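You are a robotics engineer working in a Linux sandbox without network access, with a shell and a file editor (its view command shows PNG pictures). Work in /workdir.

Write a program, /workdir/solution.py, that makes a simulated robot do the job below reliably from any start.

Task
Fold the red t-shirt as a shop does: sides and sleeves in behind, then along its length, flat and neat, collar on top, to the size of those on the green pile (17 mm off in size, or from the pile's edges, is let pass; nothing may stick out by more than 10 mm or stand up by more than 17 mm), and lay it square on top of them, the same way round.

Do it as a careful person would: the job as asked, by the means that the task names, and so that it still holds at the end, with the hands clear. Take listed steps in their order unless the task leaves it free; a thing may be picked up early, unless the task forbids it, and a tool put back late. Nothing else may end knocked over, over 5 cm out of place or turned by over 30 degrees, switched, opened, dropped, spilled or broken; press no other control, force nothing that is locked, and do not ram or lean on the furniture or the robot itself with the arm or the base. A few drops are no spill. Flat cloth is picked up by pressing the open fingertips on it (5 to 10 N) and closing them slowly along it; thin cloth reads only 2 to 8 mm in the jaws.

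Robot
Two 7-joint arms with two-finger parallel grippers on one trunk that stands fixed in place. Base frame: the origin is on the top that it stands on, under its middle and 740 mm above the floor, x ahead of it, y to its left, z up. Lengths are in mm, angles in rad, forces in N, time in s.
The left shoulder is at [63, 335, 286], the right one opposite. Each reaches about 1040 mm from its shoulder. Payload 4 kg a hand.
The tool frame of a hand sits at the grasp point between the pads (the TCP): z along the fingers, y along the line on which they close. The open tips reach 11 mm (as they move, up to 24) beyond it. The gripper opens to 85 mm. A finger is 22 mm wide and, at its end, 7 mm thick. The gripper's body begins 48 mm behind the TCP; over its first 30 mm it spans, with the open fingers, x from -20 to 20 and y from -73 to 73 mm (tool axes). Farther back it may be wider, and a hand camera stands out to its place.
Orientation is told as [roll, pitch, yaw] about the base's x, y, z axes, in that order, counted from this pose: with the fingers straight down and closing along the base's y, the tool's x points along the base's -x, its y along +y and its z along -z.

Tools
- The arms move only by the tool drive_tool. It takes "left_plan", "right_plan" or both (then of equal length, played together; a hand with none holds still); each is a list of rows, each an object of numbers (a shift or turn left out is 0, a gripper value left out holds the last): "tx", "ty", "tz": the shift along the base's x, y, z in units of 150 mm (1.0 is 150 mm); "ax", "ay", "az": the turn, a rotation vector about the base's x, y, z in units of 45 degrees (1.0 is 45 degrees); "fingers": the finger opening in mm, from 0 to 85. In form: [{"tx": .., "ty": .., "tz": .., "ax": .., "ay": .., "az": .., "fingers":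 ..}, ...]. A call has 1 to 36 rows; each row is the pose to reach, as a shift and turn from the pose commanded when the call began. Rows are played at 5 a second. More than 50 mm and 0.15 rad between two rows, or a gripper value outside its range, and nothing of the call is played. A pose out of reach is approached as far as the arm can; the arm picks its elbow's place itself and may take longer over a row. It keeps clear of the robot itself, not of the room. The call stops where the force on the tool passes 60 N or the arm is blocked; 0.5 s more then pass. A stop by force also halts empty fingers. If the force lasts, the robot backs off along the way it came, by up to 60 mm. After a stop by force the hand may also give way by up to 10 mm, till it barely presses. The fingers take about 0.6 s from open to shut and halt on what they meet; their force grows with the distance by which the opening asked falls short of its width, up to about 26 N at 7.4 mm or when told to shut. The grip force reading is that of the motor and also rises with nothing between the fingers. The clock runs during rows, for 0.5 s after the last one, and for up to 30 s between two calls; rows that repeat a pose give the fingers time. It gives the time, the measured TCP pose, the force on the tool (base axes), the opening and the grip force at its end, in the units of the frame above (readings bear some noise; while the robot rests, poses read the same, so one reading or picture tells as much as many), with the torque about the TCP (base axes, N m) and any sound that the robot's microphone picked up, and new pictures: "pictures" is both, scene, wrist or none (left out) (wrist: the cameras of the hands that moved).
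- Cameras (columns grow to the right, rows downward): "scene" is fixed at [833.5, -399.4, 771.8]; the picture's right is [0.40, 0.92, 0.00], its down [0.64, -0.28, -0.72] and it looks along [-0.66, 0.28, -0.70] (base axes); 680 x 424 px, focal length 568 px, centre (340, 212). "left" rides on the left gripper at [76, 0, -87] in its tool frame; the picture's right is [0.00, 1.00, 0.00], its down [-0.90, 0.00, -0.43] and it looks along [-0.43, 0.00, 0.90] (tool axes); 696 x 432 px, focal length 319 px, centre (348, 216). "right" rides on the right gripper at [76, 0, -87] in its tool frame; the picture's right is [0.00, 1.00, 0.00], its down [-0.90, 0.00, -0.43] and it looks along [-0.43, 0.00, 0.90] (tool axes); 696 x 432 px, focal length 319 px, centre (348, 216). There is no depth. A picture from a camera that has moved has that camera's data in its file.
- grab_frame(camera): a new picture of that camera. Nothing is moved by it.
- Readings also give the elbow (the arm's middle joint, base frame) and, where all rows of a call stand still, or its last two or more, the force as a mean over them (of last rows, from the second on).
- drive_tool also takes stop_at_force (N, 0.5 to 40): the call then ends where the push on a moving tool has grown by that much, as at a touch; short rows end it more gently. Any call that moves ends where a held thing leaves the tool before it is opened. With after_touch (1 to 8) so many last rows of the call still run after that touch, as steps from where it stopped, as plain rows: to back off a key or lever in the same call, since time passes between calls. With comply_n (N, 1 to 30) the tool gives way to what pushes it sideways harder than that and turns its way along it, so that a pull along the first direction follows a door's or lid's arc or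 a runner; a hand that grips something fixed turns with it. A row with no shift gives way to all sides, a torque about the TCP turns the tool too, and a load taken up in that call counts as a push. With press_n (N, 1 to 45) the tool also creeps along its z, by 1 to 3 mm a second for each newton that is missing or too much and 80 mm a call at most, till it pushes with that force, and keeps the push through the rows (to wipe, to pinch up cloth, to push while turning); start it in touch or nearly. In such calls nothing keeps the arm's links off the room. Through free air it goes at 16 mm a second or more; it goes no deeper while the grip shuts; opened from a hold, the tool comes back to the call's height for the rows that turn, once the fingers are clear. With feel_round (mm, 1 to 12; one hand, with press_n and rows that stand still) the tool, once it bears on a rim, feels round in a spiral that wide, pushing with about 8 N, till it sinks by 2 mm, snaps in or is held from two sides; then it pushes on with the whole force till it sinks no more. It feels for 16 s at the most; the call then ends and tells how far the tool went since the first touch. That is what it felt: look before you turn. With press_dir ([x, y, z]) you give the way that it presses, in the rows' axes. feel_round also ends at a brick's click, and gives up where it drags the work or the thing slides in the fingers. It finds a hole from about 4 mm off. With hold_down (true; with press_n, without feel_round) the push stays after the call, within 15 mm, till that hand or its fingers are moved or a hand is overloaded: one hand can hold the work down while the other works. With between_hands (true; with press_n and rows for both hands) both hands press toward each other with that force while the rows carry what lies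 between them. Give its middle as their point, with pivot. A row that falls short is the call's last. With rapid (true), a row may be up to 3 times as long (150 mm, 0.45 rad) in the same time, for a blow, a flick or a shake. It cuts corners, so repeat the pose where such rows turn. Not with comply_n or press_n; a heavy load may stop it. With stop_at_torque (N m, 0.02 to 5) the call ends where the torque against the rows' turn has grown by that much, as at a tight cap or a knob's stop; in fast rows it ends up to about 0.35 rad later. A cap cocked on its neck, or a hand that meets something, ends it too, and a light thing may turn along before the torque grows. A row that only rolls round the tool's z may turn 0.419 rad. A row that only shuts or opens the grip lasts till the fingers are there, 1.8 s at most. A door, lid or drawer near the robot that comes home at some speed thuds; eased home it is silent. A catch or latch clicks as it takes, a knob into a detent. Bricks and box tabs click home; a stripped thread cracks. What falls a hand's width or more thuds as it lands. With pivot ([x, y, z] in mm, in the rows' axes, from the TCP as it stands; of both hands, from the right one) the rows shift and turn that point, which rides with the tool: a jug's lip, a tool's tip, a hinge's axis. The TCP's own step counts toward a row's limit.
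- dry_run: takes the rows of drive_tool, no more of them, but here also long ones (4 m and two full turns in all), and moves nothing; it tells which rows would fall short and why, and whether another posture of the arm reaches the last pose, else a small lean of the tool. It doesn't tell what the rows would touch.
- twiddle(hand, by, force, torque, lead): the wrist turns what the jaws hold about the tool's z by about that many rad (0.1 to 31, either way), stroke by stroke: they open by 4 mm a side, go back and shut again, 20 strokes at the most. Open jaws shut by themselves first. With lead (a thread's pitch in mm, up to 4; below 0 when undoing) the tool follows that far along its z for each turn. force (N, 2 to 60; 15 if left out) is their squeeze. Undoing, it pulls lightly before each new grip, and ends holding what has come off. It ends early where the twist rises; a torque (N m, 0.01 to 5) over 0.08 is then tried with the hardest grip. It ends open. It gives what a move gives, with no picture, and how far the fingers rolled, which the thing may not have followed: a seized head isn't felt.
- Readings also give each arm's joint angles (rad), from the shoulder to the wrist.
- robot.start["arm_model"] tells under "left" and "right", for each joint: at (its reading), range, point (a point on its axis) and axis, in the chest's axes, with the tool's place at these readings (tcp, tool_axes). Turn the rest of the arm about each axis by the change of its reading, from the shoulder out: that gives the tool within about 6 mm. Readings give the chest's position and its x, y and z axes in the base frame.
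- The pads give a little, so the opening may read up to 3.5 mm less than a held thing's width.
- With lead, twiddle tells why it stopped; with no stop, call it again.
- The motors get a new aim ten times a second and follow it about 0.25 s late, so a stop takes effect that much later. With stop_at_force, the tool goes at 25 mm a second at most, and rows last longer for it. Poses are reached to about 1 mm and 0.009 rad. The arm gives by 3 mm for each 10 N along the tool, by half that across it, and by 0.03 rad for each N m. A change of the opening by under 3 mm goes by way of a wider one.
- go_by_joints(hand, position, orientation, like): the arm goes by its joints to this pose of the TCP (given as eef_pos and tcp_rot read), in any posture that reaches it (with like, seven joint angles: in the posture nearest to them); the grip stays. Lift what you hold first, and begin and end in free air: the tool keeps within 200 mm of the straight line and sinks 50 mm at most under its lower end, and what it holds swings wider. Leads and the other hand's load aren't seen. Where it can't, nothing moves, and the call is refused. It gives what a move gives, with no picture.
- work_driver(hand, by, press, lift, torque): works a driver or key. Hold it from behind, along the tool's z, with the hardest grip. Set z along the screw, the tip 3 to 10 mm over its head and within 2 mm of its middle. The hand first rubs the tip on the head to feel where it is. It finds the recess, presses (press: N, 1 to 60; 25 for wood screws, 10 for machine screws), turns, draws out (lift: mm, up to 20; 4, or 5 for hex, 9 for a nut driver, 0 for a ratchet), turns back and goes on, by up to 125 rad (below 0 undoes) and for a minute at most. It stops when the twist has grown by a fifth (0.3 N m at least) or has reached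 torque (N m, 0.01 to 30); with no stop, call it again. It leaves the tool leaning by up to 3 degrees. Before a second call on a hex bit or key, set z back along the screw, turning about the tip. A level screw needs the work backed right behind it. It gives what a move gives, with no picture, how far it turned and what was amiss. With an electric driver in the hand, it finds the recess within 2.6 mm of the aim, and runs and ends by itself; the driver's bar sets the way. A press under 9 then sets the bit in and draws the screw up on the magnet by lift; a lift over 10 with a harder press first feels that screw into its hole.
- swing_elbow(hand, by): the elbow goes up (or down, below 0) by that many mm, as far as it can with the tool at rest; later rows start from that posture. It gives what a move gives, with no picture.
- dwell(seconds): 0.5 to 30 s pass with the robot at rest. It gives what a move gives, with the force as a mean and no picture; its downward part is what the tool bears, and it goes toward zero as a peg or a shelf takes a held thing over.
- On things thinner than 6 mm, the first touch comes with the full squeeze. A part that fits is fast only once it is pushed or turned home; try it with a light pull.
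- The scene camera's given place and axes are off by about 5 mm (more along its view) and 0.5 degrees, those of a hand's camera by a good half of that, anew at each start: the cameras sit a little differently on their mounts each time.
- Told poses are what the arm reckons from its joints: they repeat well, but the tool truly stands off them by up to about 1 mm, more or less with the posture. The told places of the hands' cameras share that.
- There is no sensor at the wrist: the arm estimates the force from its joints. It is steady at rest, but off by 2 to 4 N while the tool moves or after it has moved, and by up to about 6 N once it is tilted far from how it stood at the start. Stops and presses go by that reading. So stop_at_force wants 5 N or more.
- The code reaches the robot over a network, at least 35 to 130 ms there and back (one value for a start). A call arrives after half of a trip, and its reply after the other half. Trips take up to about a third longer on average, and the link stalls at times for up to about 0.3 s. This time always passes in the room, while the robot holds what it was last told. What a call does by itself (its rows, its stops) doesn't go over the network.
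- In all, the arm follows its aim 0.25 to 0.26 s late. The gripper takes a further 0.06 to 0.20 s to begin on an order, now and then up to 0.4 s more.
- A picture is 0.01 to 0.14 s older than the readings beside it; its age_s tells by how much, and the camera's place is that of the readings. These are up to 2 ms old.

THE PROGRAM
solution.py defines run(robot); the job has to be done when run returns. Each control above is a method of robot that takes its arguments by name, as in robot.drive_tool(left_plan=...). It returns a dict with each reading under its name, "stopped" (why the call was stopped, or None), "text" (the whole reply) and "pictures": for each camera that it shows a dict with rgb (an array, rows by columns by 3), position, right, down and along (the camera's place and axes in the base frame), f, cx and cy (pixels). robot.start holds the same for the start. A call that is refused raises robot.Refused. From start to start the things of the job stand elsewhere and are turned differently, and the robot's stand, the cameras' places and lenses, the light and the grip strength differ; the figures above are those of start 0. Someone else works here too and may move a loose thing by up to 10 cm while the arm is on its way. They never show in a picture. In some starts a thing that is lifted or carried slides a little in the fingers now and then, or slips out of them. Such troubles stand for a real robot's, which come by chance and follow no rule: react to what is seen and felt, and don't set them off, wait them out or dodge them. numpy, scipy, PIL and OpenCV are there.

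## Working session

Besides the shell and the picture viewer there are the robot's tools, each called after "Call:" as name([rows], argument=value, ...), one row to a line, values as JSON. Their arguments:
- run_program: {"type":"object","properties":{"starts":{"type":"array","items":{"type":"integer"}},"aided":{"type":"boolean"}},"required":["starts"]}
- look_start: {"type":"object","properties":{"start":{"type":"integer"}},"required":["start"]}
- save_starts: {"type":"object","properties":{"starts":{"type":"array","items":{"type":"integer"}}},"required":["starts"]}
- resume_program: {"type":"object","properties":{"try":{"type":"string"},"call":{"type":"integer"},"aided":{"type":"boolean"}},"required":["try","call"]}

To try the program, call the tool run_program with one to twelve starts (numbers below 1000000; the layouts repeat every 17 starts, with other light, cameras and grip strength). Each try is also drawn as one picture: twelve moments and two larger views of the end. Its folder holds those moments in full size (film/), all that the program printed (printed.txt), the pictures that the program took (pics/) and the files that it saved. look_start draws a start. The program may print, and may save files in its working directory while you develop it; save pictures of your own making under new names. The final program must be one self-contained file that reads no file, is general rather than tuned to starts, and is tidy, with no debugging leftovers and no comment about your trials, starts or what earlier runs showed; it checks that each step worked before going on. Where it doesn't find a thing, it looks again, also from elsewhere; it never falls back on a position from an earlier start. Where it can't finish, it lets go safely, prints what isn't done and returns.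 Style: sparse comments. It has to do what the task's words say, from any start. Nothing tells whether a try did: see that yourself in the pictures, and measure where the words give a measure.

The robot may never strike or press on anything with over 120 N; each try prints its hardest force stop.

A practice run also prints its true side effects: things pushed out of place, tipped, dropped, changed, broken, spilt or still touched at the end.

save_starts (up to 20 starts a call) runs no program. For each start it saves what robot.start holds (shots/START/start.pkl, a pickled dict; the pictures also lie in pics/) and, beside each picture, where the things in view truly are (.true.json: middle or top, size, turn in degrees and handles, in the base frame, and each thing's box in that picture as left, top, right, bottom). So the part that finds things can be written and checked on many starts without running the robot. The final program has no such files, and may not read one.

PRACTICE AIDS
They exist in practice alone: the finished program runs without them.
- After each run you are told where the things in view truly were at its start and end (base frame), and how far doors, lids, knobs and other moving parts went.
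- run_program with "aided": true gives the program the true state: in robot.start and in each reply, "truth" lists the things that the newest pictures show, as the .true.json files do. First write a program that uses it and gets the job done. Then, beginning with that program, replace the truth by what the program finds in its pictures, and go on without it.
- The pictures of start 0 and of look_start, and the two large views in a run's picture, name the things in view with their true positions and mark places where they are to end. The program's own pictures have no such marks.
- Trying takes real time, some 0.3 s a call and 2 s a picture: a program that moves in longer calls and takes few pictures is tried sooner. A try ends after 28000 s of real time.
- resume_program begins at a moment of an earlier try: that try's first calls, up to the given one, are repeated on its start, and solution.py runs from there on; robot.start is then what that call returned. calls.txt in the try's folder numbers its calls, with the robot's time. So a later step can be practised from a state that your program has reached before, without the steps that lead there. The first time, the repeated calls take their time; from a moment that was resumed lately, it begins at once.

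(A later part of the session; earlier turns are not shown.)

```bash
cd /workdir/dev; cat p2_see.py p4_spread.py
```

```text
# ---------------------------------------------------------------- pictures

ORIGIN = np.array([-60, -700])      # base x, y of a map's first row and column; 1 mm a cell
SHAPE = (700, 1160)
# One open finger as the hand's camera sees it, in focal lengths from the picture's middle
FINGER = np.array([(0.30, 0.11), (0.50, 0.11), (0.52, 0.28), (0.56, 0.37), (0.86, 0.38), (1.5, 0.55), (1.5, 0.8),
                   (0.0, 0.8), (0.0, 0.59), (0.36, 0.59), (0.39, 0.50), (0.29, 0.25)])


def project(picture, points):
    v = np.asarray(points, float) - picture["position"]
    depth = np.maximum(v @ np.asarray(picture["along"]), 1e-3)
    return (picture["cx"] + picture["f"] * (v @ np.asarray(picture["right"])) / depth,
            picture["cy"] + picture["f"] * (v @ np.asarray(picture["down"])) / depth, depth)


def hidden_by(picture, balls, width):
    """The pixels that the robot itself covers."""
    hidden = np.zeros(picture["rgb"].shape[:2], np.uint8)
    for u, v, depth, r in zip(*project(picture, balls[:, :3]), balls[:, 3]):
        if depth > r and abs(u) + abs(v) < 4000:
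            cv2.circle(hidden, (int(u), int(v)), int(1.1 * picture["f"] * r / depth), 1, -1)
    finger = np.maximum(FINGER - (0.0044 * (85 - width), 0.0008 * (85 - width)), 0)
    for side in (-1, 1):
        cv2.fillPoly(hidden, [(finger * (side, 1) * picture["f"] + (picture["cx"], picture["cy"])).astype(np.int32)], 1)
    return hidden


def cells(mask):
    return np.argwhere(mask) + ORIGIN


def value_at(grid, points):
    index = np.clip(np.round(points - ORIGIN).astype(int), 0, np.array(SHAPE) - 1)
    return grid[index[..., 0], index[..., 1]]


def filled(polygon):
    return cv2.fillPoly(np.zeros(SHAPE, np.uint8), [np.round(polygon - ORIGIN)[:, ::-1].astype(np.int32)], 1).astype(bool)


def largest(mask):
    count, labels, stats, _ = cv2.connectedComponentsWithStats(mask.astype(np.uint8))
    return labels == 1 + np.argmax(stats[1:, 4]) if count > 1 else mask.astype(bool)


def grown(mask, radius):
    return cv2.distanceTransform((~mask).astype(np.uint8), cv2.DIST_L2, 5) <= radius


def opened(mask, radius):
    return grown(~grown(~mask, radius), radius)


def resampled(loop, step):
    """Evenly spaced points along a closed line that runs anticlockwise, and their outward normals."""
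    loop = np.vstack([loop, loop[:1]]).astype(float)
    run = np.r_[0, np.cumsum(norm(np.diff(loop, axis=0)))]
    at = np.linspace(0, run[-1], max(8, int(run[-1] / step)), endpoint=False)
    points = np.c_[np.interp(at, run, loop[:, 0]), np.interp(at, run, loop[:, 1])]
    way = np.roll(points, -1, 0) - np.roll(points, 1, 0)
    return points, way[:, ::-1] * (1, -1) / np.maximum(norm(way), 1e-6)[:, None]


def border(mask, step=4):
    loops = cv2.findContours(mask.astype(np.uint8), cv2.RETR_EXTERNAL, cv2.CHAIN_APPROX_NONE)[0]
    loop = max(loops, key=len)[:, 0, ::-1] + ORIGIN
    return resampled(ndimage.gaussian_filter1d(loop.astype(float), 2, axis=0, mode="wrap"), step)


class Map:
    """A picture laid out on the level plane at height z."""

    def __init__(self, picture, z, hidden):
        self.picture, self.z, self.hidden = picture, z, hidden
        x, y = np.meshgrid(*(o + np.arange(n) for o, n in zip(ORIGIN, SHAPE)), indexing="ij")
        u, v, _ = project(picture, np.stack([x, y, np.full(SHAPE, z)], -1))
        u, v = (np.clip(w - 0.5, -9, 2000).astype(np.float32) for w in (u, v))
        rgb = cv2.GaussianBlur(np.asarray(picture["rgb"], np.float32), (0, 0), 0.7)
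        self.rgb = cv2.remap(rgb, u, v, cv2.INTER_LINEAR)
        self.seen = cv2.remap(1 - hidden, u, v, cv2.INTER_NEAREST).astype(bool)

    def red(self):
        r, g, b = self.rgb.transpose(2, 0, 1)
        return (r > 1.5 * g + 4) & (r > 1.45 * b + 4) & (g - b < 0.25 * (r - b))

    def green(self):
        r, g, b = self.rgb.transpose(2, 0, 1)
        return (g > 1.3 * r + 3) & (g > 1.08 * b + 2)

    def white(self):
        return self.rgb.min(2) > 0.6 * self.rgb.max(2) + 10

    def shirt(self):
        return ndimage.binary_fill_holes(largest(opened(self.red(), 2)))


# ---------------------------------------------------------------- the shirt's outline

# Half of the flat shirt: u to the side, v from the collar's tips toward the hem
HALF = np.array([(0, 16), (24, 12), (47, 0), (57, 7), (132, 30), (240, 97), (193, 178), (155, 160), (152, 405), (0, 405)], float)
LENGTH, HEM_CORNER = HALF[-1, 1], HALF[-2]
OUTLINE, NORMALS = resampled(np.vstack([HALF, HALF[-2:0:-1] * (-1, 1)]), 6)
FLAT_AREA = cv2.contourArea(OUTLINE.astype(np.float32))
U, V = np.abs(OUTLINE[:, 0]), OUTLINE[:, 1]
NECK, TOP, HEM, SLEEVES = (U < 60) & (V < 40), (U < 150) & (V < 60), V > 300, U > 160


class Frame:
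    """A place on the table and a turn in degrees."""

    def __init__(self, origin, turn):
        self.origin, self.turn = np.asarray(origin, float), turn
        self.axes = np.array([unit(turn), unit(turn + 90)])

    def out(self, local):
        return self.origin + np.asarray(local, float) @ self.axes

    def into(self, points):
        return (np.asarray(points, float) - self.origin) @ self.axes.T


def matched(frame, points, normals):
    """For each point of the outline the nearest border point that faces the same way, and its distance."""
    apart = norm(frame.out(OUTLINE)[:, None] - points[None]) + 1e3 * (NORMALS @ frame.axes @ normals.T < 0.6)
    return apart.argmin(1), apart.min(1)


def refined(frame, points, normals, weight):
    for reach in (25, 20, 15, 12, 10, 8, 8):
        index, off = matched(frame, points, normals)
        w = np.sqrt(weight / (1 + (off / reach) ** 4))
        arm, n = OUTLINE @ frame.axes, NORMALS @ frame.axes
        rows = np.c_[n, (arm[:, 0] * n[:, 1] - arm[:, 1] * n[:, 0]) / 200] * w[:, None]
        miss = ((points[index] - frame.out(OUTLINE)) * n).sum(1) * w
        step = np.linalg.solve(rows.T @ rows + 0.2 * np.eye(3), rows.T @ miss)
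        frame = Frame(frame.origin + step[:2], frame.turn + np.degrees(step[2] / 200))
    return frame


def fit_outline(mask, seen, weight):
    """Lays the flat shirt's outline on the border of the mask, as far as that shows it.

    Returns the frame and each outline point's distance from the border (nan where it is out of sight).
    """
    points, normals = border(mask)
    clear = value_at(seen, points + 5 * normals)
    points, normals, body = points[clear], normals[clear], cells(mask)[::97]
    middle, centre = weight @ OUTLINE / weight.sum(), body.mean(0)
    guesses = []
    for turn in range(0, 360, 5):
        axes = Frame((0, 0), turn).axes
        i, j = np.nonzero(NORMALS @ axes @ normals.T > 0.93)
        votes = np.histogram2d(*(points[j] - (OUTLINE[i] - middle) @ axes - centre).T, 100, [(-400, 400)] * 2, weights=weight[i])[0]
        votes = ndimage.gaussian_filter(votes, 0.9)
        best = np.array(np.unravel_index(votes.argmax(), votes.shape))
        guesses.append((votes.max(), Frame(centre + 8 * best - 396 - middle @ axes, turn)))
    peaks = [g for k, g in enumerate(guesses) if g[0] >= max(guesses[k - 1][0], guesses[(k + 1) % 72][0])]
    fits = []
    for _, frame in sorted(peaks, key=lambda g: -g[0])[:6]:
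        frame = refined(frame, points, normals, weight)
        off = matched(frame, points, normals)[1]
        outside = 1 - value_at(grown(filled(frame.out(OUTLINE)), 15), body).mean()
        fits.append((weight @ np.exp(-(off / 10) ** 2) / weight.sum() - 1.5 * outside, frame, off))
    _, frame, off = max(fits, key=lambda f: f[0])
    return frame, np.where(value_at(seen, frame.out(OUTLINE + 5 * NORMALS)), off, np.nan)


def share(off, part, within):
    """The share of a part of the outline that lies that near the border."""
    off = off[part & ~np.isnan(off)]
    return (off < within).sum() / max(len(off), 0.7 * part.sum())


def tip_of(mask, score):
    """The point of the mask that scores highest, and the way it points."""
    points = cells(mask)
    tip = points[np.argmax(score(points))]
    way = tip - points[norm(points - tip) < 45].mean(0)
    return tip.astype(float), way / max(norm(way), 1e-6)


class Shirt:
    """What one look shows of the red shirt."""

    def __init__(self, view):
        self.view, self.mask = view, view.shirt()
        self.area = self.mask.sum() / FLAT_AREA
        self.face_up = (self.mask & view.white()).sum() > 400

    def fit(self, weight):
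        return fit_outline(self.mask, self.view.seen, weight)

    def on_border(self, point):
        points = border(self.mask, 2)[0]
        return points[norm(points - point).argmin()]

    def corner(self, near, way):
        return tip_of(self.mask, lambda p: p @ way - 1e3 * (norm(p - near) > 40))[0]


def drift(mask, view, spot, reach=22, size=50):
    """How far the cloth round a spot lies in a near view from where the mask has it; None if it is not there."""
    grid = np.stack(np.meshgrid(*[np.arange(-size - reach, size + reach + 1)] * 2, indexing="ij"), -1) + spot
    inner = grid[reach:-reach, reach:-reach]
    now, seen = (value_at(m, inner).astype(np.float32) for m in (view.red() | view.white() & grown(mask, 3), view.seen))
    if seen.mean() < 0.15:
        return np.zeros(2)
    wrong = cv2.matchTemplate(value_at(mask, grid).astype(np.float32), now, cv2.TM_SQDIFF, mask=seen) / seen.sum()
    shifts = reach - np.stack(np.indices(wrong.shape), -1)
    best = np.unravel_index((wrong + 0.0015 * norm(shifts)).argmin(), wrong.shape)
    return shifts[best].astype(float) if wrong[best] < 0.13 and np.abs(shifts[best]).max() < reach else None


# ---------------------------------------------------------------- spreading

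SIDE = {"left": -1, "right": 1}         # which side of the outline each hand takes, face down
FLAT = Frame((250, -22), 195)           # where the shirt is spread
TURNING_PLACE = np.array([345.0, -190.0])


class Spreader(Hands):
    def survey(self):
        for xy in ((240, -190), (330, -330), (330, -20)):
            shirt = Shirt(self.look("right", xy, 510))
            if shirt.area > 0.08:
                return shirt
        raise Trouble("the red shirt is not in sight")

    def laying(self, grips, span, hang, end, way, across):
        """Paths that lift the cloth at two grips (place, closing heading, opening), turn it until the left hand
        stands toward `across`, and draw it out on the table toward `way` until the hands' middle is at `end`."""
        line = grips["left"][0] - grips["right"][0]
        middle, angle = grips["right"][0] + line / 2, nearest(heading(line), 90)
        stations = [(middle + t * (TURNING_PLACE - middle), z * (hang + 30), angle + s * (across - angle), 0)
                    for t, z, s in ((0.1, 0.15, 0), (0.6, 0.6, 0.1), (1, 1, 0.3), (1, 1, 0.55), (1, 1, 0.8), (1, 1, 1))]
        stations += [(end - back * unit(way), z, across, 25) for back, z in
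                     ((hang + 45, hang + 12), (hang - 25, hang - 35), (0.6 * hang, 0.57 * hang), (0.3 * hang, 0.27 * hang), (30, 22), (0, 12))]
        options = {}
        for hand, (spot, closing, width) in grips.items():
            options[hand] = []
            for yaw in yaws_for(closing):
                path = [self.reachable(hand, pose(spot, z, yaw, width=width), yaw) for z in (CLEAR, 0)]
                for centre, z, a, lean in stations:
                    place = centre - SIDE[hand] * span / 2 * unit(a)
                    path.append(self.reachable(hand, pose(place, z, yaw + a - angle, -lean * unit(way))))
                options[hand].append(path)
        return options

    def lay(self, choices, mask):
        """Lifts and lays the shirt by the first of the choices that the arms can do."""
        clears = [self.plan(options)[0] for options in choices]
        print("choices", clears)
        paths = self.approach(choices[int(np.argmax(np.minimum(clears, 3)))])
        self.take(paths, mask)
        self.carry(paths, 2, 9, pictures="scene")
        self.carry(paths, 9)
        self.release(HANDS)

    def by_shoulders(self, shirt, frame):
        u, inside, width = self.var.get("u", 125), self.var.get("inside", 8), self.var.get("w", 40)
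        spots = {s: shirt.on_border(frame.out((s * u, 28))) + inside * frame.axes[1] for s in (-1, 1)}
        span = min(max(norm(spots[1] - spots[-1]), 2 * u - 15), 2 * u + 5) + self.var.get("span", 0)
        choices = []
        for flip in (-1, 1) if shirt.face_up else (1, -1):
            grips = {h: (spots[flip * SIDE[h]], frame.turn + self.var.get("closing", 90), width) for h in HANDS}
            choices.append(self.laying(grips, span, LENGTH - 35, FLAT.out((0, 25)), FLAT.turn - 90, FLAT.turn - 180))
        self.lay(choices, shirt.mask)

    def by_hem(self, shirt, frame):
        spots = {s: shirt.corner(frame.out(HEM_CORNER * (s, 1)), (s, 1) @ frame.axes) - (10 * s, 16) @ frame.axes for s in (-1, 1)}
        choices = []
        for flip in (-1, 1) if shirt.face_up else (1, -1):
            grips = {h: (spots[flip * SIDE[h]], frame.turn, 40) for h in HANDS}
            choices.append(self.laying(grips, norm(spots[1] - spots[-1]) + 5, LENGTH - 5, FLAT.out((0, LENGTH + 10)), FLAT.turn + 90, FLAT.turn - 180))
        self.lay(choices, shirt.mask)

    def by_far_ends(self, shirt, attempt):
        """Hangs the heap from a tip and draws it out in a line, then spreads it between that tip and the line's far end."""
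        mask = opened(shirt.mask, 5)
        middle = cells(mask).mean(0)
        tip, way = tip_of(mask, lambda p: norm(p - middle) + 0.6 * min(attempt, 1) * (p - middle) @ unit(140 * attempt))
        spot, paths = tip - 18 * way, []

        def spread(hand, yaw, span):
            return [self.reachable(hand, pose((x, -195 - SIDE[hand] * span / 2), z, yaw, (0, lean * SIDE[hand])))
                    for x, z, lean in ((400, 300, 20), (475, 370, 20), (465, 290, 20), (345, 170, 10), (225, 45, 0))]

        for yaw in yaws_for(heading(way) + 90):
            end = nearest(90, yaw + nearest(-90 - heading(way), 0), 180)
            for end in (end, end - 180, end + 180):
                line = (pose(spot + (40, 0), 140, yaw), pose((340, -45), 490, end, (0, 20)), pose((345, -70), 400, end, (0, 20)),
                        pose((400, -490), 35, end, (0, 15)))
                paths.append([self.reachable("right", pose(spot, z, yaw, width=44), yaw) for z in (CLEAR, 0)] +
                             [self.reachable("right", p) for p in line] + spread("right", end, 440))
        paths = self.approach({"right": paths})
        self.take(paths, shirt.mask)
        self.carry(paths, 2, 6)
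        held = self.pose["right"]
        mask = self.look("left", (390, -90), 280, yaws=(180, 90), fixed=["right"]).shirt()
        if mask.sum() < 2000:
            raise Trouble("the line of cloth is not in sight")
        tip, way = tip_of(mask, lambda p: norm(p - held[:2]))
        spot = tip - 18 * way
        span = norm(np.r_[spot, 0] - held[:3]) + 5
        left = [[self.reachable("left", pose(spot, z, yaw, width=44), yaw) for z in (CLEAR, 0, 60)] + spread("left", nearest(90, yaw, 180), span)
                for yaw in yaws_for(heading(way) + 90)]
        paths = self.approach({"left": left, "right": [[held, held, changed(held, z=70)] + spread("right", held[3], span)]}, ["right"])
        self.take({"left": paths["left"]}, mask)
        self.carry(paths, 2)
        self.release(HANDS)

    def spread_step(self, shirt, attempt):
        """One step toward a flat shirt, by the best part of it that shows."""
        whole, off = shirt.fit(np.ones(len(U)))
        top, top_off = shirt.fit(0.1 + TOP + NECK)
        hem, hem_off = shirt.fit(0.1 + HEM)
        agree = abs(nearest(top.turn - whole.turn, 0)) < 20
        print("area %.2f all %.2f neck %.2f top %.2f hem %.2f/%.2f agree %d up %d" % (shirt.area, share(off, U > -1, 10), share(top_off, NECK, 7), share(top_off, TOP, 12),
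              share(hem_off, HEM, 12), share(hem_off, V > 400, 10), agree, shirt.face_up), whole.origin, whole.turn % 360)
        if agree and shirt.area > 0.32 and (share(top_off, TOP, 12) > 0.93 or share(off, U > -1, 10) > 0.48 and share(top_off, TOP, 12) > 0.7):
            self.by_shoulders(shirt, top)
            return "shoulders"
        if shirt.area > 0.42 and share(hem_off, V > 400, 10) > 0.9 and share(hem_off, HEM, 12) > 0.68:
            self.by_hem(shirt, hem)
            return "hem"
        self.by_far_ends(shirt, attempt)
        return "ends"
```

```bash
cd /workdir/dev; cat p9_exp.py; cat wrap.py build.sh tops.py onpile.py mont.py viz.py piles.py
```

```text
class Exp(Spreader):
    def play(self, rows, pictures=None):
        q = {h: self.joints(h) for h in rows}
        try:
            return super().play(rows, pictures)
        finally:
            for h in rows:
                qs = self.follow(h, q[h], rows[h], 2)
                if qs is not None and np.abs(qs[-1] - self.joints(h)).max() > 0.08:
                    print("   Q", h, "from", np.round(q[h], 2).tolist(), "model", np.round(qs[-1], 2).tolist(), "real", np.round(self.joints(h), 2).tolist())

    def grasp(self, paths, mask, follow=True, press=1):
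        offs = self.hover(paths, mask)
        moved = {h: [changed(p, xy=p[:2] + offs[h] * (follow or k < 4)) for k, p in enumerate(path)] for h, path in paths.items()}
        self.move({h: changed(p[1], z=p[1][2] + 12) for h, p in moved.items()}, {h: changed(p[1], z=p[1][2] - press) for h, p in moved.items()})
        self.move({**{h: changed(p[2], z=p[2][2] + 2 - press) for h, p in moved.items()}, "rows": 6}, {**{h: changed(p[2], z=p[2][2] + 3 - press) for h, p in moved.items()}, "rows": 2})
        self.check_hold(paths)
        return moved

    def turning_over(self, pins, way, z0=0, z1=16, width=44, lean=25, apart=0):
        options = {}
        for hand, (a, b) in pins.items():
            options[hand] = []
            radius = norm(b - a) / 2
            out = apart * unit(heading(pins[other_hand(hand)][0] - a))
            for yaw in yaws_for(heading(way)):
                path = [self.reachable(hand, pose(a - way * width / 2, z, yaw, out, width), yaw) for z in (CLEAR, z0)]
                path.append(changed(path[1], xy=a, width=0))
                for t in (-0.75, -0.4, 0, 0.4, 0.75, 1):
                    z = (z0 + z1 + t * (z1 - z0)) / 2 + radius * (1 - abs(t) ** 1.5)
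                    path.append(self.reachable(hand, pose((a + b) / 2 + t * (b - a) / 2, z, yaw, out - lean * (t + 1) / 2 * way)))
                options[hand].append(path)
        return options

    def flat_frame(self, shirt):
        frame, off = shirt.fit(1.0 * (~SLEEVES & (V < 390)) + 0.01)
        print("frame", frame.origin, frame.turn, share(off, ~SLEEVES, 8))
        return frame

    def side_lay(self, shirt, frame):
        pts = frame.into(border(shirt.mask, 2)[0])
        line = pts[np.abs(pts[:, 0] + 92) < 8]
        spots = {"left": frame.out((-92, line[:, 1].min() + 14)), "right": frame.out((-92, line[:, 1].max() - 14))}
        span = norm(spots["left"] - spots["right"]) + 6
        goal = Frame((240, -8), 190)
        mid, end = (spots["left"] + spots["right"]) / 2, goal.out((92, 32 + span / 2))
        out = -goal.axes[0]
        stations = [(mid - 10 * out, 60, frame.turn, 0), (mid - 30 * out, 250, frame.turn, 0), (end + 330 * out, 365, goal.turn, 0)]
        stations += [(end + back * out, z, goal.turn, lean) for back, z, lean in ((360, 345, 0), (305, 290, 5), (200, 188, 10), (100, 90, 15), (30, 26, 20), (0, 14, 20))]
        options = {}
        for h in HANDS:
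            options[h] = []
            for yaw in yaws_for(frame.turn):
                path = [self.reachable(h, pose(spots[h], z, yaw, width=40), yaw) for z in (CLEAR, 0)]
                path.append(changed(path[1], width=0))
                path += [self.reachable(h, pose(c + SIDE[h] * span / 2 * unit(a + 90), z, yaw + a - frame.turn, lean * out)) for c, z, a, lean in stations]
                options[h].append(path)
        paths = self.grasp(self.approach(options), shirt.mask, False)
        print(paths["left"][-1], paths["right"][-1])
        self.carry(paths, 3, 7, pictures="scene")
        self.carry(paths, 7, pictures="scene")
        self.release(HANDS, 30)

    def creased_frame(self, shirt):
        pts = border(shirt.mask, 2)[0]
        frame = Frame((240, -8), 190)
        for _ in range(2):
            loc = frame.into(pts)
            edge = loc[(loc[:, 0] > 40) & (loc[:, 1] > 70) & (loc[:, 1] < 390)]
            k, b = np.polyfit(edge[:, 1], edge[:, 0], 1)
            frame = Frame(frame.out((b - 92, loc[:, 1].min())), frame.turn - np.degrees(k))
        print("creased", frame.origin, frame.turn, np.abs(edge[:, 0] - k * edge[:, 1] - b).max(), frame.into(pts).min(0), frame.into(pts).max(0))
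        return frame

    def fold_side(self, shirt, frame, s, half):
        way = -s * frame.axes[0]
        pts = frame.into(border(shirt.mask, 2)[0]) * (s, 1)
        top = pts[np.argmax(pts[:, 0] - 0.6 * pts[:, 1])]
        hem = pts[np.argmax(pts[:, 0] + pts[:, 1])]
        pins = {}
        for hand, v in (("left", top[1] + 18), ("right", hem[1] - 16)):
            u = pts[np.abs(pts[:, 1] - v) < 8][:, 0].max() - 26
            pins[hand] = frame.out((s * u, v)), frame.out((s * (2 * half - u + 8), v))
            print(hand, "pin", u, v)
        paths = self.grasp(self.approach(self.turning_over(pins, way)), shirt.mask)
        self.carry(paths, 3, pictures="both")
        self.release(HANDS, 30)

    def fold_length(self, shirt, frame):
        pts = frame.into(border(shirt.mask, 2)[0])
        print("strip", pts.min(0), pts.max(0))
        top = pts[:, 1].min()
        ends = pts[pts[:, 1] > pts[:, 1].max() - 60]
        body = pts[(pts[:, 1] > top + 40) & (pts[:, 1] < top + 120)]
        options, way = {}, -frame.axes[1]
        for hand in HANDS:
            s = SIDE[hand]
            u = (s * ends[:, 0]).max() - 20
            v = ends[np.abs(s * ends[:, 0] - u) < 8][:, 1].max() - 14
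            a, b = frame.out((s * u, v)), frame.out((s * ((s * body[:, 0]).max() - 12), 2 * (top + 228) - v + 20))
            print(hand, "pin", u, v, frame.into(b))
            options[hand] = []
            radius, z0, z1 = norm(b - a) / 2, 1, 28
            out = -6 * s * frame.axes[0]
            for yaw in yaws_for(frame.turn):
                path = [self.reachable(hand, pose(a + s * 17 * frame.axes[0], z, yaw, (0, 0), 34), yaw) for z in (CLEAR, z0)]
                path.append(changed(path[1], xy=a, width=0))
                for t in (-0.75, -0.4, 0, 0.4, 0.75, 1):
                    z = (z0 + z1 + t * (z1 - z0)) / 2 + radius * (1 - abs(t) ** 1.5)
                    path.append(self.reachable(hand, pose((a + b) / 2 + t * (b - a) / 2, z, yaw, out - 30 * (t + 1) / 2 * way)))
                options[hand].append(path)
        paths = self.grasp(self.approach(options), shirt.mask, True, 3)
        self.carry(paths, 3, 6, pictures="scene")
        self.carry(paths, 6, pictures="both")
        self.release(HANDS, 36)

    def stack(self, shirt, frame, pile):
        pts = frame.into(border(shirt.mask, 2)[0])
        print("packet", pts.min(0), pts.max(0))
        top, bottom = pts[:, 1].min(), pts[:, 1].max()
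        body = pts[(pts[:, 1] > top + 40) & (pts[:, 1] < top + 100)]
        width, v = 60, top + self.var.get("tab", 62)
        spots = {h: frame.out((-SIDE[h] * ((-SIDE[h] * body[:, 0]).max() - 15), v)) for h in HANDS}
        span, mid = norm(spots["left"] - spots["right"]), (spots["left"] + spots["right"]) / 2
        hang = bottom - v
        a0, a1 = frame.turn, pile.turn - 180
        f, w = pile.axes[1], frame.axes[1]
        end = pile.out((0, 112 - hang))
        side, fw = 10, 20
        stations = [(mid + 20 * w, 50, a0, 0, 0), (mid + 110 * w, hang - 20, a0, 0, 0), (mid + 130 * w, hang + 70, a0, 0, 0), ((310, 10), hang + 75, (a0 + a1) / 2, 0, .5),
                    (end + (hang - 12) * f, hang + 75, a1, 0, 1), (end + (hang - 12) * f, hang + 36, a1, 0, 1), (end + 0.65 * hang * f, 42 + 0.8 * hang, a1, 0, 1),
                    (end + 0.3 * hang * f, 50 + 0.42 * hang, a1, 0, 1), (end + 12 * f, 80, a1, 0, 1), (end, 62, a1, 0, 1)]
        options = {}
        for h in HANDS:
            options[h] = []
            for yaw in yaws_for(frame.turn + 90):
                ap = 7 * SIDE[h]
                path = [self.reachable(h, pose(spots[h] - w * width / 2, z, yaw, ap * unit(a0), width=width), yaw) for z in (CLEAR, 3)]
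                path.append(changed(path[1], xy=spots[h], width=0))
                path += [self.reachable(h, pose(c - SIDE[h] * span / 2 * unit(a), z, yaw + a - a0, -lean * f + (ap + k * side) * unit(a))) for c, z, a, lean, k in stations]
                options[h].append(path)
        paths = self.grasp(self.approach(options), shirt.mask, False, 4)
        print(paths["left"][-1], paths["right"][-1])
        self.carry(paths, 3, 6, pictures="both")
        self.carry(paths, 6, 9, pictures="both")
        self.carry(paths, 9, pictures="both")
        self.release(HANDS, 40)


def run(robot):
    g = Exp(robot)
    g.var = robot.var
    see = lambda z: Shirt(g.look("right", (235, -210), 380, plane=z))
    steps = g.var.get("steps", "afls")
    shirt = see(5)
    if "a" in steps:
        g.side_lay(shirt, g.flat_frame(shirt))
        shirt = see(6)
    frame = g.creased_frame(shirt)
    if "f" in steps:
        g.fold_side(shirt, frame, -1, 92)
        shirt = see(8)
    if "l" in steps:
        g.fold_length(shirt, frame)
        shirt = see(12)
    if "s" in steps:
        pile = Frame((324, 226), 85 + 180)
        g.stack(shirt, frame, pile)
        g.look("left", pile.origin - (50, 0), 300)
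import os, sys, time, json, pickle, traceback
import numpy as np
np.set_printoptions(precision=1, suppress=True, linewidth=200)
class Logged:
    def __init__(self, robot, var):
        self._r, self.var, self.start, self.Refused = robot, var, robot.start, robot.Refused
        self.t0 = time.time(); self.n = 0; self.truth = {}; self.note(robot.start)
    def note(self, r):
        for th in r.get("truth") or []:
            self.truth[th["name"]] = th
    def shirt(self):
        return self.truth["red t-shirt"]
    def __getattr__(self, name):
        f = getattr(self._r, name)
        def call(**kw):
            r = f(**kw); self.n += 1; self.note(r)
            if name == "dry_run": print("#%d dry" % self.n, r["text"]); return r
            hands = [h for h in ("left", "right") if h + "_plan" in kw or kw.get("hand") == h]
            s = "#%d %s t%.1f r%.0f" % (self.n, name[:5], r.get("time", 0), time.time() - self.t0)
            for h in hands:
                s += " | %s %s F%s w%.1f/%.0f" % (h[0], np.round(r[h + "_eef_pos"]).astype(int).tolist(), np.round(r[h + "_force"]).astype(int).tolist(), r[h + "_width"], r[h + "_finger_force"])
            if r.get("pictures"): s += " pics:" + ",".join(r["pictures"])
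            if r.get("stopped"): s += " STOPPED " + r["stopped"]
            for line in r.get("text", "").split("\n"):
                if "leant" in line or "out of reach" in line or ("sound" in line) or "heard" in line or "would" in line or "left the" in line: s += " !! " + line
            print(s)
            th = [t for t in r.get("truth") or [] if t["name"] == "red t-shirt"]
            if th and str(th) != getattr(self, "_last", None) and any(r[h + "_width"] < 20 or r[h + "_eef_pos"][2] < 170 for h in hands):
                self._last = str(th); t = th[0]
                print("      T", np.array(t.get("own_corners", []), int).tolist(), "neck", t.get("neck"), "top", t.get("top_z"), "open", t.get("lies_open"), {k: v for k, v in t.items() if k not in ("own_corners", "neck", "top_z", "lies_open", "name", "corners", "centre")})
            sys.stdout.flush()
            return r
        return call
def wrapped(run, robot, variants):
    import re
    m = re.search(r"start(\d+)", os.getcwd())
    s = int(m.group(1)) if m else getattr(robot, "s", 0)
    out = sys.stdout
    if "runs" in os.getcwd(): sys.stdout = open("log.txt", "w")
    try:
        run(Logged(robot, variants.get(s, {})))
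    except Exception:
        traceback.print_exc(file=sys.stdout); print(traceback.format_exc()[-300:], file=out)
    finally:
        sys.stdout.flush(); sys.stdout = out
#!/bin/bash
# usage: build.sh "variants dict" parts...
v="$1"; shift
cd /workdir/dev; cat "$@" > /workdir/solution.py
cat >> /workdir/solution.py <<EOT


_run = run
def run(robot):
    import sys
    sys.path.insert(0, "/workdir/dev")
    from wrap import wrapped
    wrapped(_run, robot, $v)
EOT
import sys,glob; sys.path.insert(0,'/workdir/dev')
from viz import *
def downs(d,zmin=380):
    return [f for f in sorted(glob.glob(d+'/pics/*t.png')) if load(f)['position'][2]>zmin and load(f)['along'][2]<-.97 and '000_' not in f]
if __name__=='__main__':
    cols,scale=int(sys.argv[1]),float(sys.argv[2])
    sheet([top(f,z=8,scale=scale,box=(40,540,-500,40) if load(f)['position'][1]<0 else (100,540,-20,450))[0] for d in sys.argv[3:] for f in downs(d)],cols)
import sys, viz, cv2, numpy as np
def draw(f,c,yaw,z=58,scale=2):
    im,px=viz.top(f,z=z,box=(c[0]-170,c[0]+170,c[1]-170,c[1]+170),scale=scale,grid=0)
    a=np.radians(yaw); u=np.array([np.cos(a),np.sin(a)]); v=np.array([-u[1],u[0]])
    for m,col in ((0,(0,255,0)),(17,(255,255,0))):
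        pts=[px(np.array(c)+u*i*(94.5+m)+v*j*(114.5+m)) for i,j in ((1,1),(1,-1),(-1,-1),(-1,1))]
        cv2.polylines(im,[np.array(pts)],True,col,1)
    return im
if __name__=='__main__':
    c=(float(sys.argv[1]),float(sys.argv[2])); viz.sheet([draw(f,c,float(sys.argv[3])) for f in sys.argv[4:]],2)
import sys
from PIL import Image, ImageDraw
def mont(files, out, cols=2, scale=1.0):
    ims=[Image.open(f).convert('RGB') for f in files]
    w=int(max(i.width for i in ims)*scale); h=int(max(i.height for i in ims)*scale)
    rows=(len(ims)+cols-1)//cols
    W=Image.new('RGB',(w*cols,h*rows))
    for k,(i,f) in enumerate(zip(ims,files)):
        i=i.resize((int(i.width*scale),int(i.height*scale)),Image.LANCZOS)
        ImageDraw.Draw(i).text((3,3),f.split('/')[-1],fill=(255,255,0))
        W.paste(i,(w*(k%cols),h*(k//cols)))
    W.save(out)
if __name__=='__main__':
    mont(sys.argv[3:],'/tmp/m.png',int(sys.argv[1]),float(sys.argv[2]))
import json, sys, numpy as np, cv2
from PIL import Image
sys.path.insert(0,'/workdir')
def load(f):
    j=json.load(open(f.replace('.png','.json')))
    return j
def pic(f):
    j=load(f); p={k:np.array(j[k]) if isinstance(j[k],list) else j[k] for k in j}
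    p['rgb']=np.array(Image.open(f).convert('RGB')); return p
def top(f, z=3, box=(60,560,-480,80), scale=2, grid=50):
    """top view: up = +x, left = +y"""
    p=pic(f)
    xs=np.arange(box[1],box[0],-1/scale); ys=np.arange(box[3],box[2],-1/scale)
    x,y=np.meshgrid(xs,ys,indexing='ij')
    v=np.stack([x,y,np.full(x.shape,z)],-1)-p['position']; d=np.maximum(v@p['along'],1e-3)
    u=(p['cx']+p['f']*(v@p['right'])/d-.5).astype(np.float32); w=(p['cy']+p['f']*(v@p['down'])/d-.5).astype(np.float32)
    im=cv2.remap(p['rgb'],u,w,cv2.INTER_CUBIC).copy()
    px=lambda q:(int(round((box[3]-q[1])*scale)),int(round((box[1]-q[0])*scale)))
    if grid:
        for gx in range(-100,700,grid):
            for gy in range(-700,600,grid):
                cv2.drawMarker(im,px((gx,gy)),(0,255,255),cv2.MARKER_CROSS,5,1)
        for gx in range(-100,700,100): cv2.putText(im,str(gx),(2,px((gx,0))[1]),0,.4,(0,0,255),1)
        for gy in range(-700,600,100): cv2.putText(im,str(gy),(px((0,gy))[0]-12,im.shape[0]-3),0,.4,(0,0,255),1)
    cv2.putText(im,f.split('runs/')[-1].replace('/pics',''),(2,12),0,.4,(255,255,0),1)
    return im,px
def sheet(ims,cols,out='/tmp/m.png'):
    h=max(i.shape[0] for i in ims); w=max(i.shape[1] for i in ims); rows=-(-len(ims)//cols)
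    W=np.zeros((h*rows,w*cols,3),np.uint8)
    for k,i in enumerate(ims): W[h*(k//cols):h*(k//cols)+i.shape[0],w*(k%cols):w*(k%cols)+i.shape[1]]=i
    Image.fromarray(W).save(out)
if __name__=='__main__':
    cols,scale=int(sys.argv[1]),float(sys.argv[2])
    sheet([top(f,scale=scale)[0] for f in sys.argv[3:]],cols)
import json,glob
PILES=[]
for s in range(17):
    t=[x for f in glob.glob(f"/workdir/shots/{s}/pics/*.true.json") for x in json.load(open(f))["things"] if x['name'].startswith('folded')]
    if t:
        p=max(t,key=lambda x:x['centre'][2]); PILES.append((s,p['centre'][:2],p['yaw'],p['centre'][2]))
if __name__=='__main__':
    for p in PILES: print(p)
```

```bash
cd /workdir; n=$(grep -n "^class Exp\|^class Job\|^def crease\|def creased_frame" runs/011_start26/solution.py); echo "$n"; tail -n 175 runs/011_start26/solution.py
```

```text
770:class Exp(Spreader):

def yaws_for(closing):
    """The hand's yaws at which the fingers close along this heading."""
    first = nearest(closing + 90, 180, 180)
    return first, first - 180, first + 180


# ---------------------------------------------------------------- spreading

SIDE = {"left": -1, "right": 1}         # which side of the outline each hand takes, face down
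FLAT = Frame((250, -22), 195)           # where the shirt is spread
TURNING_PLACE = np.array([345.0, -190.0])


class Spreader(Hands):
    def survey(self):
        for xy in ((240, -190), (330, -330), (330, -20)):
            shirt = Shirt(self.look("right", xy, 510))
            if shirt.area > 0.08:
                return shirt
        raise Trouble("the red shirt is not in sight")

    def laying(self, grips, span, hang, end, way, across):
        """Paths that lift the cloth at two grips (place, closing heading, opening), turn it until the left hand
        stands toward `across`, and draw it out on the table toward `way` until the hands' middle is at `end`."""
        line = grips["left"][0] - grips["right"][0]
        middle, angle = grips["right"][0] + line / 2, nearest(heading(line), 90)
        stations = [(middle + t * (TURNING_PLACE - middle), z * (hang + 30), angle + s * (across - angle), 0)
                    for t, z, s in ((0.1, 0.15, 0), (0.6, 0.6, 0.1), (1, 1, 0.3), (1, 1, 0.55), (1, 1, 0.8), (1, 1, 1))]
        stations += [(end - back * unit(way), z, across, 25) for back, z in
                     ((hang + 45, hang + 12), (hang - 25, hang - 35), (0.6 * hang, 0.57 * hang), (0.3 * hang, 0.27 * hang), (30, 22), (0, 12))]
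        options = {}
        for hand, (spot, closing, width) in grips.items():
            options[hand] = []
            for yaw in yaws_for(closing):
                path = [self.reachable(hand, pose(spot, z, yaw, width=width), yaw) for z in (CLEAR, 0)]
                for centre, z, a, lean in stations:
                    place = centre - SIDE[hand] * span / 2 * unit(a)
                    path.append(self.reachable(hand, pose(place, z, yaw + a - angle, -lean * unit(way))))
                options[hand].append(path)
        return options

    def lay(self, choices, mask):
        """Lifts and lays the shirt by the first of the choices that the arms can do."""
        clears = [self.plan(options)[0] for options in choices]
        print("choices", clears)
        paths = self.approach(choices[int(np.argmax(np.minimum(clears, 3)))])
        self.take(paths, mask)
        self.carry(paths, 2, 9, pictures="scene")
        self.carry(paths, 9)
        self.release(HANDS)

    def by_shoulders(self, shirt, frame):
        u, inside, width = self.var.get("u", 125), self.var.get("inside", 8), self.var.get("w", 40)
        spots = {s: shirt.on_border(frame.out((s * u, 28))) + inside * frame.axes[1] for s in (-1, 1)}
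        span = min(max(norm(spots[1] - spots[-1]), 2 * u - 15), 2 * u + 5) + self.var.get("span", 0)
        choices = []
        for flip in (-1, 1) if shirt.face_up else (1, -1):
            grips = {h: (spots[flip * SIDE[h]], frame.turn + self.var.get("closing", 90), width) for h in HANDS}
            choices.append(self.laying(grips, span, LENGTH - 35, FLAT.out((0, 25)), FLAT.turn - 90, FLAT.turn - 180))
        self.lay(choices, shirt.mask)

    def by_hem(self, shirt, frame):
        spots = {s: shirt.corner(frame.out(HEM_CORNER * (s, 1)), (s, 1) @ frame.axes) - (10 * s, 16) @ frame.axes for s in (-1, 1)}
        choices = []
        for flip in (-1, 1) if shirt.face_up else (1, -1):
            grips = {h: (spots[flip * SIDE[h]], frame.turn, 40) for h in HANDS}
            choices.append(self.laying(grips, norm(spots[1] - spots[-1]) + 5, LENGTH - 5, FLAT.out((0, LENGTH + 10)), FLAT.turn + 90, FLAT.turn - 180))
        self.lay(choices, shirt.mask)

    def by_far_ends(self, shirt, attempt):
        """Hangs the heap from a tip and draws it out in a line, then spreads it between that tip and the line's far end."""
        mask = opened(shirt.mask, 5)
        middle = cells(mask).mean(0)
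        tip, way = tip_of(mask, lambda p: norm(p - middle) + 0.6 * min(attempt, 1) * (p - middle) @ unit(140 * attempt))
        spot, paths = tip - 18 * way, []

        def spread(hand, yaw, span):
            return [self.reachable(hand, pose((x, -195 - SIDE[hand] * span / 2), z, yaw, (0, lean * SIDE[hand])))
                    for x, z, lean in ((400, 300, 20), (475, 370, 20), (465, 290, 20), (345, 170, 10), (225, 45, 0))]

        for yaw in yaws_for(heading(way) + 90):
            end = nearest(90, yaw + nearest(-90 - heading(way), 0), 180)
            for end in (end, end - 180, end + 180):
                line = (pose(spot + (40, 0), 140, yaw), pose((340, -45), 490, end, (0, 20)), pose((345, -70), 400, end, (0, 20)),
                        pose((400, -490), 35, end, (0, 15)))
                paths.append([self.reachable("right", pose(spot, z, yaw, width=44), yaw) for z in (CLEAR, 0)] +
                             [self.reachable("right", p) for p in line] + spread("right", end, 440))
        paths = self.approach({"right": paths})
        self.take(paths, shirt.mask)
        self.carry(paths, 2, 6)
        held = self.pose["right"]
        mask = self.look("left", (390, -90), 280, yaws=(180, 90), fixed=["right"]).shirt()
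        if mask.sum() < 2000:
            raise Trouble("the line of cloth is not in sight")
        tip, way = tip_of(mask, lambda p: norm(p - held[:2]))
        spot = tip - 18 * way
        span = norm(np.r_[spot, 0] - held[:3]) + 5
        left = [[self.reachable("left", pose(spot, z, yaw, width=44), yaw) for z in (CLEAR, 0, 60)] + spread("left", nearest(90, yaw, 180), span)
                for yaw in yaws_for(heading(way) + 90)]
        paths = self.approach({"left": left, "right": [[held, held, changed(held, z=70)] + spread("right", held[3], span)]}, ["right"])
        self.take({"left": paths["left"]}, mask)
        self.carry(paths, 2)
        self.release(HANDS)

    def spread_step(self, shirt, attempt):
        """One step toward a flat shirt, by the best part of it that shows."""
        whole, off = shirt.fit(np.ones(len(U)))
        top, top_off = shirt.fit(0.1 + TOP + NECK)
        hem, hem_off = shirt.fit(0.1 + HEM)
        agree = abs(nearest(top.turn - whole.turn, 0)) < 20
        print("area %.2f all %.2f neck %.2f top %.2f hem %.2f/%.2f agree %d up %d" % (shirt.area, share(off, U > -1, 10), share(top_off, NECK, 7), share(top_off, TOP, 12),
              share(hem_off, HEM, 12), share(hem_off, V > 400, 10), agree, shirt.face_up), whole.origin, whole.turn % 360)
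        if agree and shirt.area > 0.32 and (share(top_off, TOP, 12) > 0.93 or share(off, U > -1, 10) > 0.48 and share(top_off, TOP, 12) > 0.7):
            self.by_shoulders(shirt, top)
            return "shoulders"
        if shirt.area > 0.42 and share(hem_off, V > 400, 10) > 0.9 and share(hem_off, HEM, 12) > 0.68:
            self.by_hem(shirt, hem)
            return "hem"
        self.by_far_ends(shirt, attempt)
        return "ends"


class Exp(Spreader):
    pass


def run(robot):
    g = Exp(robot)
    g.var = robot.var
    shirt = Shirt(g.look("right", (300, -190), 330, plane=10))
    pts = border(shirt.mask, 2)[0]
    (cx, cy), _, ang = cv2.minAreaRect(pts.astype(np.float32))
    fr = Frame((cx, cy), nearest(ang, 185, 90))
    u, v = fr.axes
    loc = fr.into(pts)
    print("strip", loc.min(0), loc.max(0), fr.turn)
    at = loc[:, 1].min() + 232
    line = loc[np.abs(loc[:, 1] - at) < 15]
    spots = {"left": fr.out((line[:, 0].min() + 12, at)), "right": fr.out((line[:, 0].max() - 12, at))}
    span = norm(spots["left"] - spots["right"])
    pile = Frame((324, 226), 85 + 180)     # u toward the right hand, v from the collar to the fold
    mid = (spots["left"] + spots["right"]) / 2
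    a0, a1 = fr.turn - 180, pile.turn - 180
    end = pile.out((0, 114.5 - 12))
    f = pile.axes[1]
    side, fw = 20, 15
    stations = [(mid, 60, a0, 0, 0), (mid, 170, a0, 0, 0), (mid, 300, a0, 0, 0), (mid + (-20, 120), 300, (a0 + a1) / 2, fw / 2, .5), (end - 215 * f, 300, a1, fw, 1),
                (end - 215 * f, 262, a1, fw, 1), (end - 175 * f, 225, a1, fw, 1), (end - 115 * f, 160, a1, fw, 1), (end - 50 * f, 92, a1, 20, 1), (end - 15 * f, 68, a1, 20, 1), (end, 62, a1, 20, 1)]
    options = {}
    for h in HANDS:
        options[h] = []
        for yaw in yaws_for(fr.turn + 90):
            ap = 7 * SIDE[h]
            path = [g.reachable(h, pose(spots[h], z, yaw, ap * unit(a0), width=44), yaw) for z in (CLEAR, 3)]
            path += [g.reachable(h, pose(c - SIDE[h] * span / 2 * unit(a), z, yaw + a - a0, -lean * f + (ap + k * side) * unit(a))) for c, z, a, lean, k in stations]
            options[h].append(path)
    paths = g.approach(options)
    print(paths["left"][-1], paths["right"][-1])
    g.take(paths, shirt.mask)
    g.carry(paths, 2, 5, pictures="both")
    g.carry(paths, 5, 7, pictures="both")
    g.carry(paths, 7, 9, pictures="both")
    g.carry(paths, 9, pictures="both")
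    g.release(HANDS, 34)
    g.look("left", pile.origin - (60, 0), 250)
    g.move({"left": g.pose["left"]}, pictures="scene")


_run = run
def run(robot):
    import sys
    sys.path.insert(0, "/workdir/dev")
    from wrap import wrapped
    wrapped(_run, robot, {})
```

```bash
cd /workdir; ls runs/011_start26/pics runs/009_start26/pics runs/015_start26/pics runs/015_start26; sed -n '/^class Exp/,$p' runs/009_start26/solution.py; cat shots/0/pics/000_scene.true.json | head -120
```

```text
runs/009_start26/pics:
045_right.json
045_right.png
046_right.json
046_right.png
050_left.json
050_left.png
050_right.json
050_right.png
054_left.json
054_left.png
054_right.json
054_right.png
054_scene.json
054_scene.png
055_left.json
055_left.png
055_right.json
055_right.png
055_scene.json
055_scene.png
060_right.json
060_right.png
064_left.json
064_left.png
064_right.json
064_right.png
068_left.json
068_left.png
068_right.json
068_right.png
068_scene.json
068_scene.png
069_left.json
069_left.png
069_right.json
069_right.png
069_scene.json
069_scene.png
074_right.json
074_right.png
075_scene.json
075_scene.png

runs/011_start26/pics:
078_right.json
078_right.png
079_right.json
079_right.png
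083_left.json
083_left.png
083_right.json
083_right.png
087_left.json
087_left.png
087_right.json
087_right.png
087_scene.json
087_scene.png
088_left.json
088_left.png
088_right.json
088_right.png
088_scene.json
088_scene.png
089_left.json
089_left.png
089_right.json
089_right.png
089_scene.json
089_scene.png
090_left.json
090_left.png
090_right.json
090_right.png
090_scene.json
090_scene.png
094_left.json
094_left.png
096_scene.json
096_scene.png

runs/015_start26:
calls.txt
film
film.png
log.txt
pics
printed.txt
solution.py

runs/015_start26/pics:
078_right.json
078_right.png
080_right.json
080_right.png
084_left.json
084_left.png
084_right.json
084_right.png
087_scene.json
087_scene.png
088_left.json
088_left.png
088_right.json
088_right.png
088_scene.json
088_scene.png
092_right.json
092_right.png
class Exp(Spreader):
    def crease(self, shirt, spots, closing, out, ends, high, back, lean=25, w=40):
        """spots, ends: {hand: xy}; out: unit vector toward the flap."""
        options = {}
        turn = nearest(heading(ends["left"] - ends["right"]) - heading(spots["left"] - spots["right"]), 0)
        for h in HANDS:
            options[h] = []
            for yaw in yaws_for(closing):
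                path = [self.reachable(h, pose(spots[h], z, yaw, width=w), yaw) for z in (CLEAR, 0)]
                top = spots[h] - back * out
                path += [self.reachable(h, pose(spots[h] - 0.3 * back * out, 0.4 * high, yaw)), self.reachable(h, pose(top, high, yaw)), self.reachable(h, pose(top, high, yaw))]
                for t, z in ((0.35, 0.72 * high), (0.7, 0.3 * high), (0.92, 20), (1, 14)):
                    path.append(self.reachable(h, pose(top + t * (ends[h] - top), z, yaw + t * turn, -lean * t * out)))
                options[h].append(path)
        paths = self.approach(options)
        self.take(paths, shirt.mask)
        self.carry(paths, 2, 5, pictures="both")
        self.carry(paths, 5, pictures="both")
        self.release(HANDS, 30)


def run(robot):
    g = Exp(robot)
    g.var = robot.var
    shirt = g.survey()
    frame, off = shirt.fit(1.0 - 0.9 * SLEEVES)
    u, v = frame.axes
    spots = {"left": shirt.on_border(frame.out((-92, 17))) + 14 * v, "right": shirt.on_border(frame.out((-92, LENGTH))) - 14 * v}
    span = norm(spots["left"] - spots["right"])
    ends = {"right": np.array([480, -390.0]), "left": np.array([480, -390.0]) + (span + 4) * unit(95)}
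    g.crease(shirt, spots, frame.turn, -u, ends, 165, 130)
    shirt = Shirt(g.look("right", (300, -190), 330))
    pts = border(shirt.mask)[0]
    fr = Frame(ends["right"], 185)
    loc = fr.into(pts)
    far = loc[(loc[:, 0] < 30) & (loc[:, 1] < -20) & (loc[:, 1] > -span + 20)]
    k, b = np.polyfit(far[:, 1], far[:, 0], 1)
    print("far edge", k, b, np.std(far[:, 0] - k * far[:, 1] - b))
    fr = Frame(fr.out((b, 0)), 185 - np.degrees(np.arctan(k)))
    u, v = fr.axes
    loc = fr.into(pts)
    line = loc[np.abs(loc[:, 0] - 186) < 5]
    spots = {"left": fr.out((186, line[:, 1].min() + 14)), "right": fr.out((186, line[:, 1].max() - 14))}
    g.crease(shirt, spots, fr.turn, u, {h: spots[h] + 0 * u for h in HANDS}, 155, 170)
    shirt = Shirt(g.look("right", (300, -190), 330))
    g.move({"right": g.pose["right"]}, pictures="scene")


_run = run
def run(robot):
    import sys
    sys.path.insert(0, "/workdir/dev")
    from wrap import wrapped
    wrapped(_run, robot, {})
{"time_s": 0.0, "things": [{"name": "red t-shirt", "centre": [263.0, -137.0, 26.0], "corners": [[379.0, -125.0, 5.0], [289.0, -40.0, 31.0], [136.0, -93.0, 7.0], [276.0, -251.0, 8.0]], "top_z": 73.0, "own_corners": [[244.0, -138.0, 1.0], [298.0, -177.0, 1.0], [333.0, -201.0, 5.0], [173.0, -97.0, 1.0]], "lies_open": 0.24, "neck": [310.0, -242.0, 1.0], "box": [293, 220, 413, 345]}, {"name": "folded t-shirt", "centre": [302.0, 251.0, 31.0], "size": [189.0, 229.0, 21.0], "yaw": 65.0, "tilt": 0, "foot_top_z": [21.0, 42.0], "box": [495, 183, 614, 270]}, {"name": "folded t-shirt", "centre": [293.0, 246.0, 10.0], "size": [189.0, 229.0, 21.0], "yaw": 63.0, "tilt": 0, "foot_top_z": [-2.0, 22.0], "box": [491, 192, 604, 275]}]}
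```

View /workdir/start0/pics/000_scene.png

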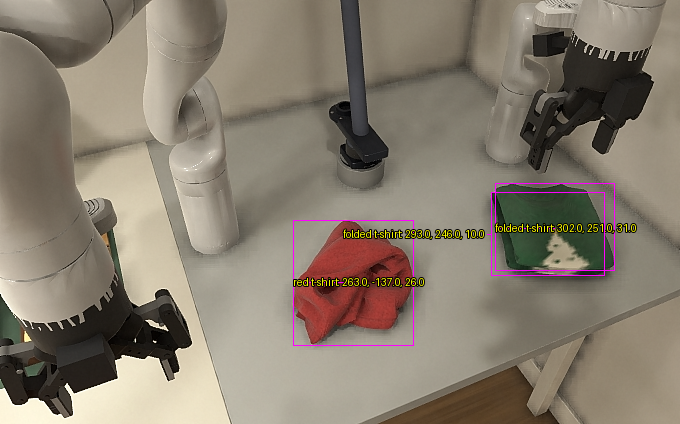

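```bash
cd /workdir/dev; R=../runs; python3 mont.py 3 0.9 $R/009_start26/pics/074_right.png $R/009_start26/pics/075_scene.png $R/011_start26/pics/087_scene.png $R/011_start26/pics/088_scene.png $R/011_start26/pics/089_scene.png $R/011_start26/pics/090_scene.png $R/011_start26/pics/094_left.png $R/011_start26/pics/096_scene.png $R/009_start26/pics/046_right.png; cat $R/011_start26/log.txt | cut -c1-260
```

```text
approach clear 77 {'right': array([ 0.8, -0.3,  0. ,  2. ,  0.3,  1.2, -0.9])}
#1 drive t183.4 r1 | r [292, -190, 353] F[1, 0, 0] w84.8/0 pics:right
strip [ -97.  -218.1] [ 97.  218.1] 185.40919160842896
approach clear 4 {'left': array([ 0.8,  1.1, -0.3,  0.6,  0.3,  1.5, -1.1]), 'right': array([ 0.5,  0.1,  0. ,  2.4,  0.1,  0.6, -0.5])}
#2 go_by t187.9 r5 | r [292, -223, 153] F[1, 2, 3] w84.8/0
      T [[337, -421, 2], [439, -406, 2], [325, -74, 2], [385, -72, 17]] neck [342.0, 2.0, 2.0] top 28.0 open 0.55 {}
#3 go_by t192.5 r8 | l [459, -207, 154] F[-1, 1, -1] w85.2/0
[433.2 298.5  62.  265.  -18.8  14.7   0. ] [419.  135.6  62.  265.  -17.6  28.6   0. ]
#4 drive t193.7 r11 | l [460, -207, 82] F[-1, 1, -1] w44.8/0 | r [295, -223, 81] F[1, 0, 2] w44.0/0 pics:right,left
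drift {'left': array([6., 0.]), 'right': array([-3.,  0.])}
#5 drive t194.9 r14 | l [466, -206, 26] F[-2, 0, 0] w44.8/0 | r [293, -222, 26] F[0, 0, 3] w44.0/1
      T [[337, -421, 2], [439, -406, 2], [325, -74, 2], [385, -72, 17]] neck [342.0, 2.0, 2.0] top 25.0 open 0.55 {}
#6 drive t202.9 r60 | l [466, -206, 29] F[-1, 0, -1] w6.4/5 | r [293, -222, 29] F[0, 1, 3] w7.6/6
      T [[335, -403, 2], [437, -388, 2], [326, -86, 2], [389, -87, 17]] neck [346.0, -12.0, 2.0] top 33.0 open 0.52 {}
#7 drive t205.2 r74 | l [457, -203, 323] F[-1, -1, -2] w6.4/4 | r [292, -223, 323] F[0, -2, 0] w7.2/5 pics:scene,right,left
      T [[312, -234, 116], [445, -220, 113], [379, -242, 138], [373, -226, 146]] neck [357.0, -193.0, 92.0] top 321.0 open 0.11 {}
#8 drive t209.6 r99 | l [226, 311, 323] F[-2, -1, -1] w6.0/4 | r [210, 142, 321] F[-1, -1, 0] w6.8/4 pics:scene,right,left
      T [[204, 170, 118], [216, 321, 111], [224, 252, 129], [219, 230, 150]] neck [191.0, 219.0, 96.0] top 323.0 open 0.12 {}
#9 drive t211.5 r114 | l [264, 308, 248] F[-2, 0, -1] w6.0/4 | r [249, 140, 246] F[-2, 0, 1] w6.8/4 pics:scene,right,left
      T [[243, 168, 45], [245, 319, 43], [262, 248, 54], [263, 223, 73]] neck [202.0, 216.0, 28.0] top 248.0 open 0.13 {}
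#10 drive t213.5 r137 | l [441, 293, 84] F[-2, 0, -1] w6.4/4 | r [426, 124, 82] F[-1, 0, 1] w6.8/3 pics:scene,right,left
      T [[257, 170, 52], [286, 324, 61], [273, 246, 53], [285, 229, 56]] neck [223.0, 219.0, 43.0] top 84.0 open 0.32 {}
#11 drive t216.4 r159 | l [453, 283, 152] F[-3, 0, -1] w85.2/0 | r [437, 106, 151] F[0, 1, 1] w85.2/0
      T [[257, 170, 51], [284, 325, 60], [271, 246, 53], [284, 229, 56]] neck [223.0, 219.0, 43.0] top 77.0 open 0.32 {}
approach clear -9 {'left': array([ 0.3, -0.4, -0.3,  2.3,  0.1,  0.9, -0.6]), 'right': array([-0.4,  0.3,  0. ,  1.6, -0. ,  1.3,  0.4])}
#12 go_by t220.7 r163 | l [256, 226, 273] F[-2, 0, -1] w85.2/0
#13 go_by t224.7 r167 | r [440, -500, 304] F[0, 1, 0] w85.2/0
#14 drive t225.4 r169 | l [256, 226, 273] F[-1, 0, -1] w85.2/0 pics:left
#15 drive t226.3 r171 | l [256, 226, 273] F[-1, -1, -1] w85.2/0 pics:scene
```

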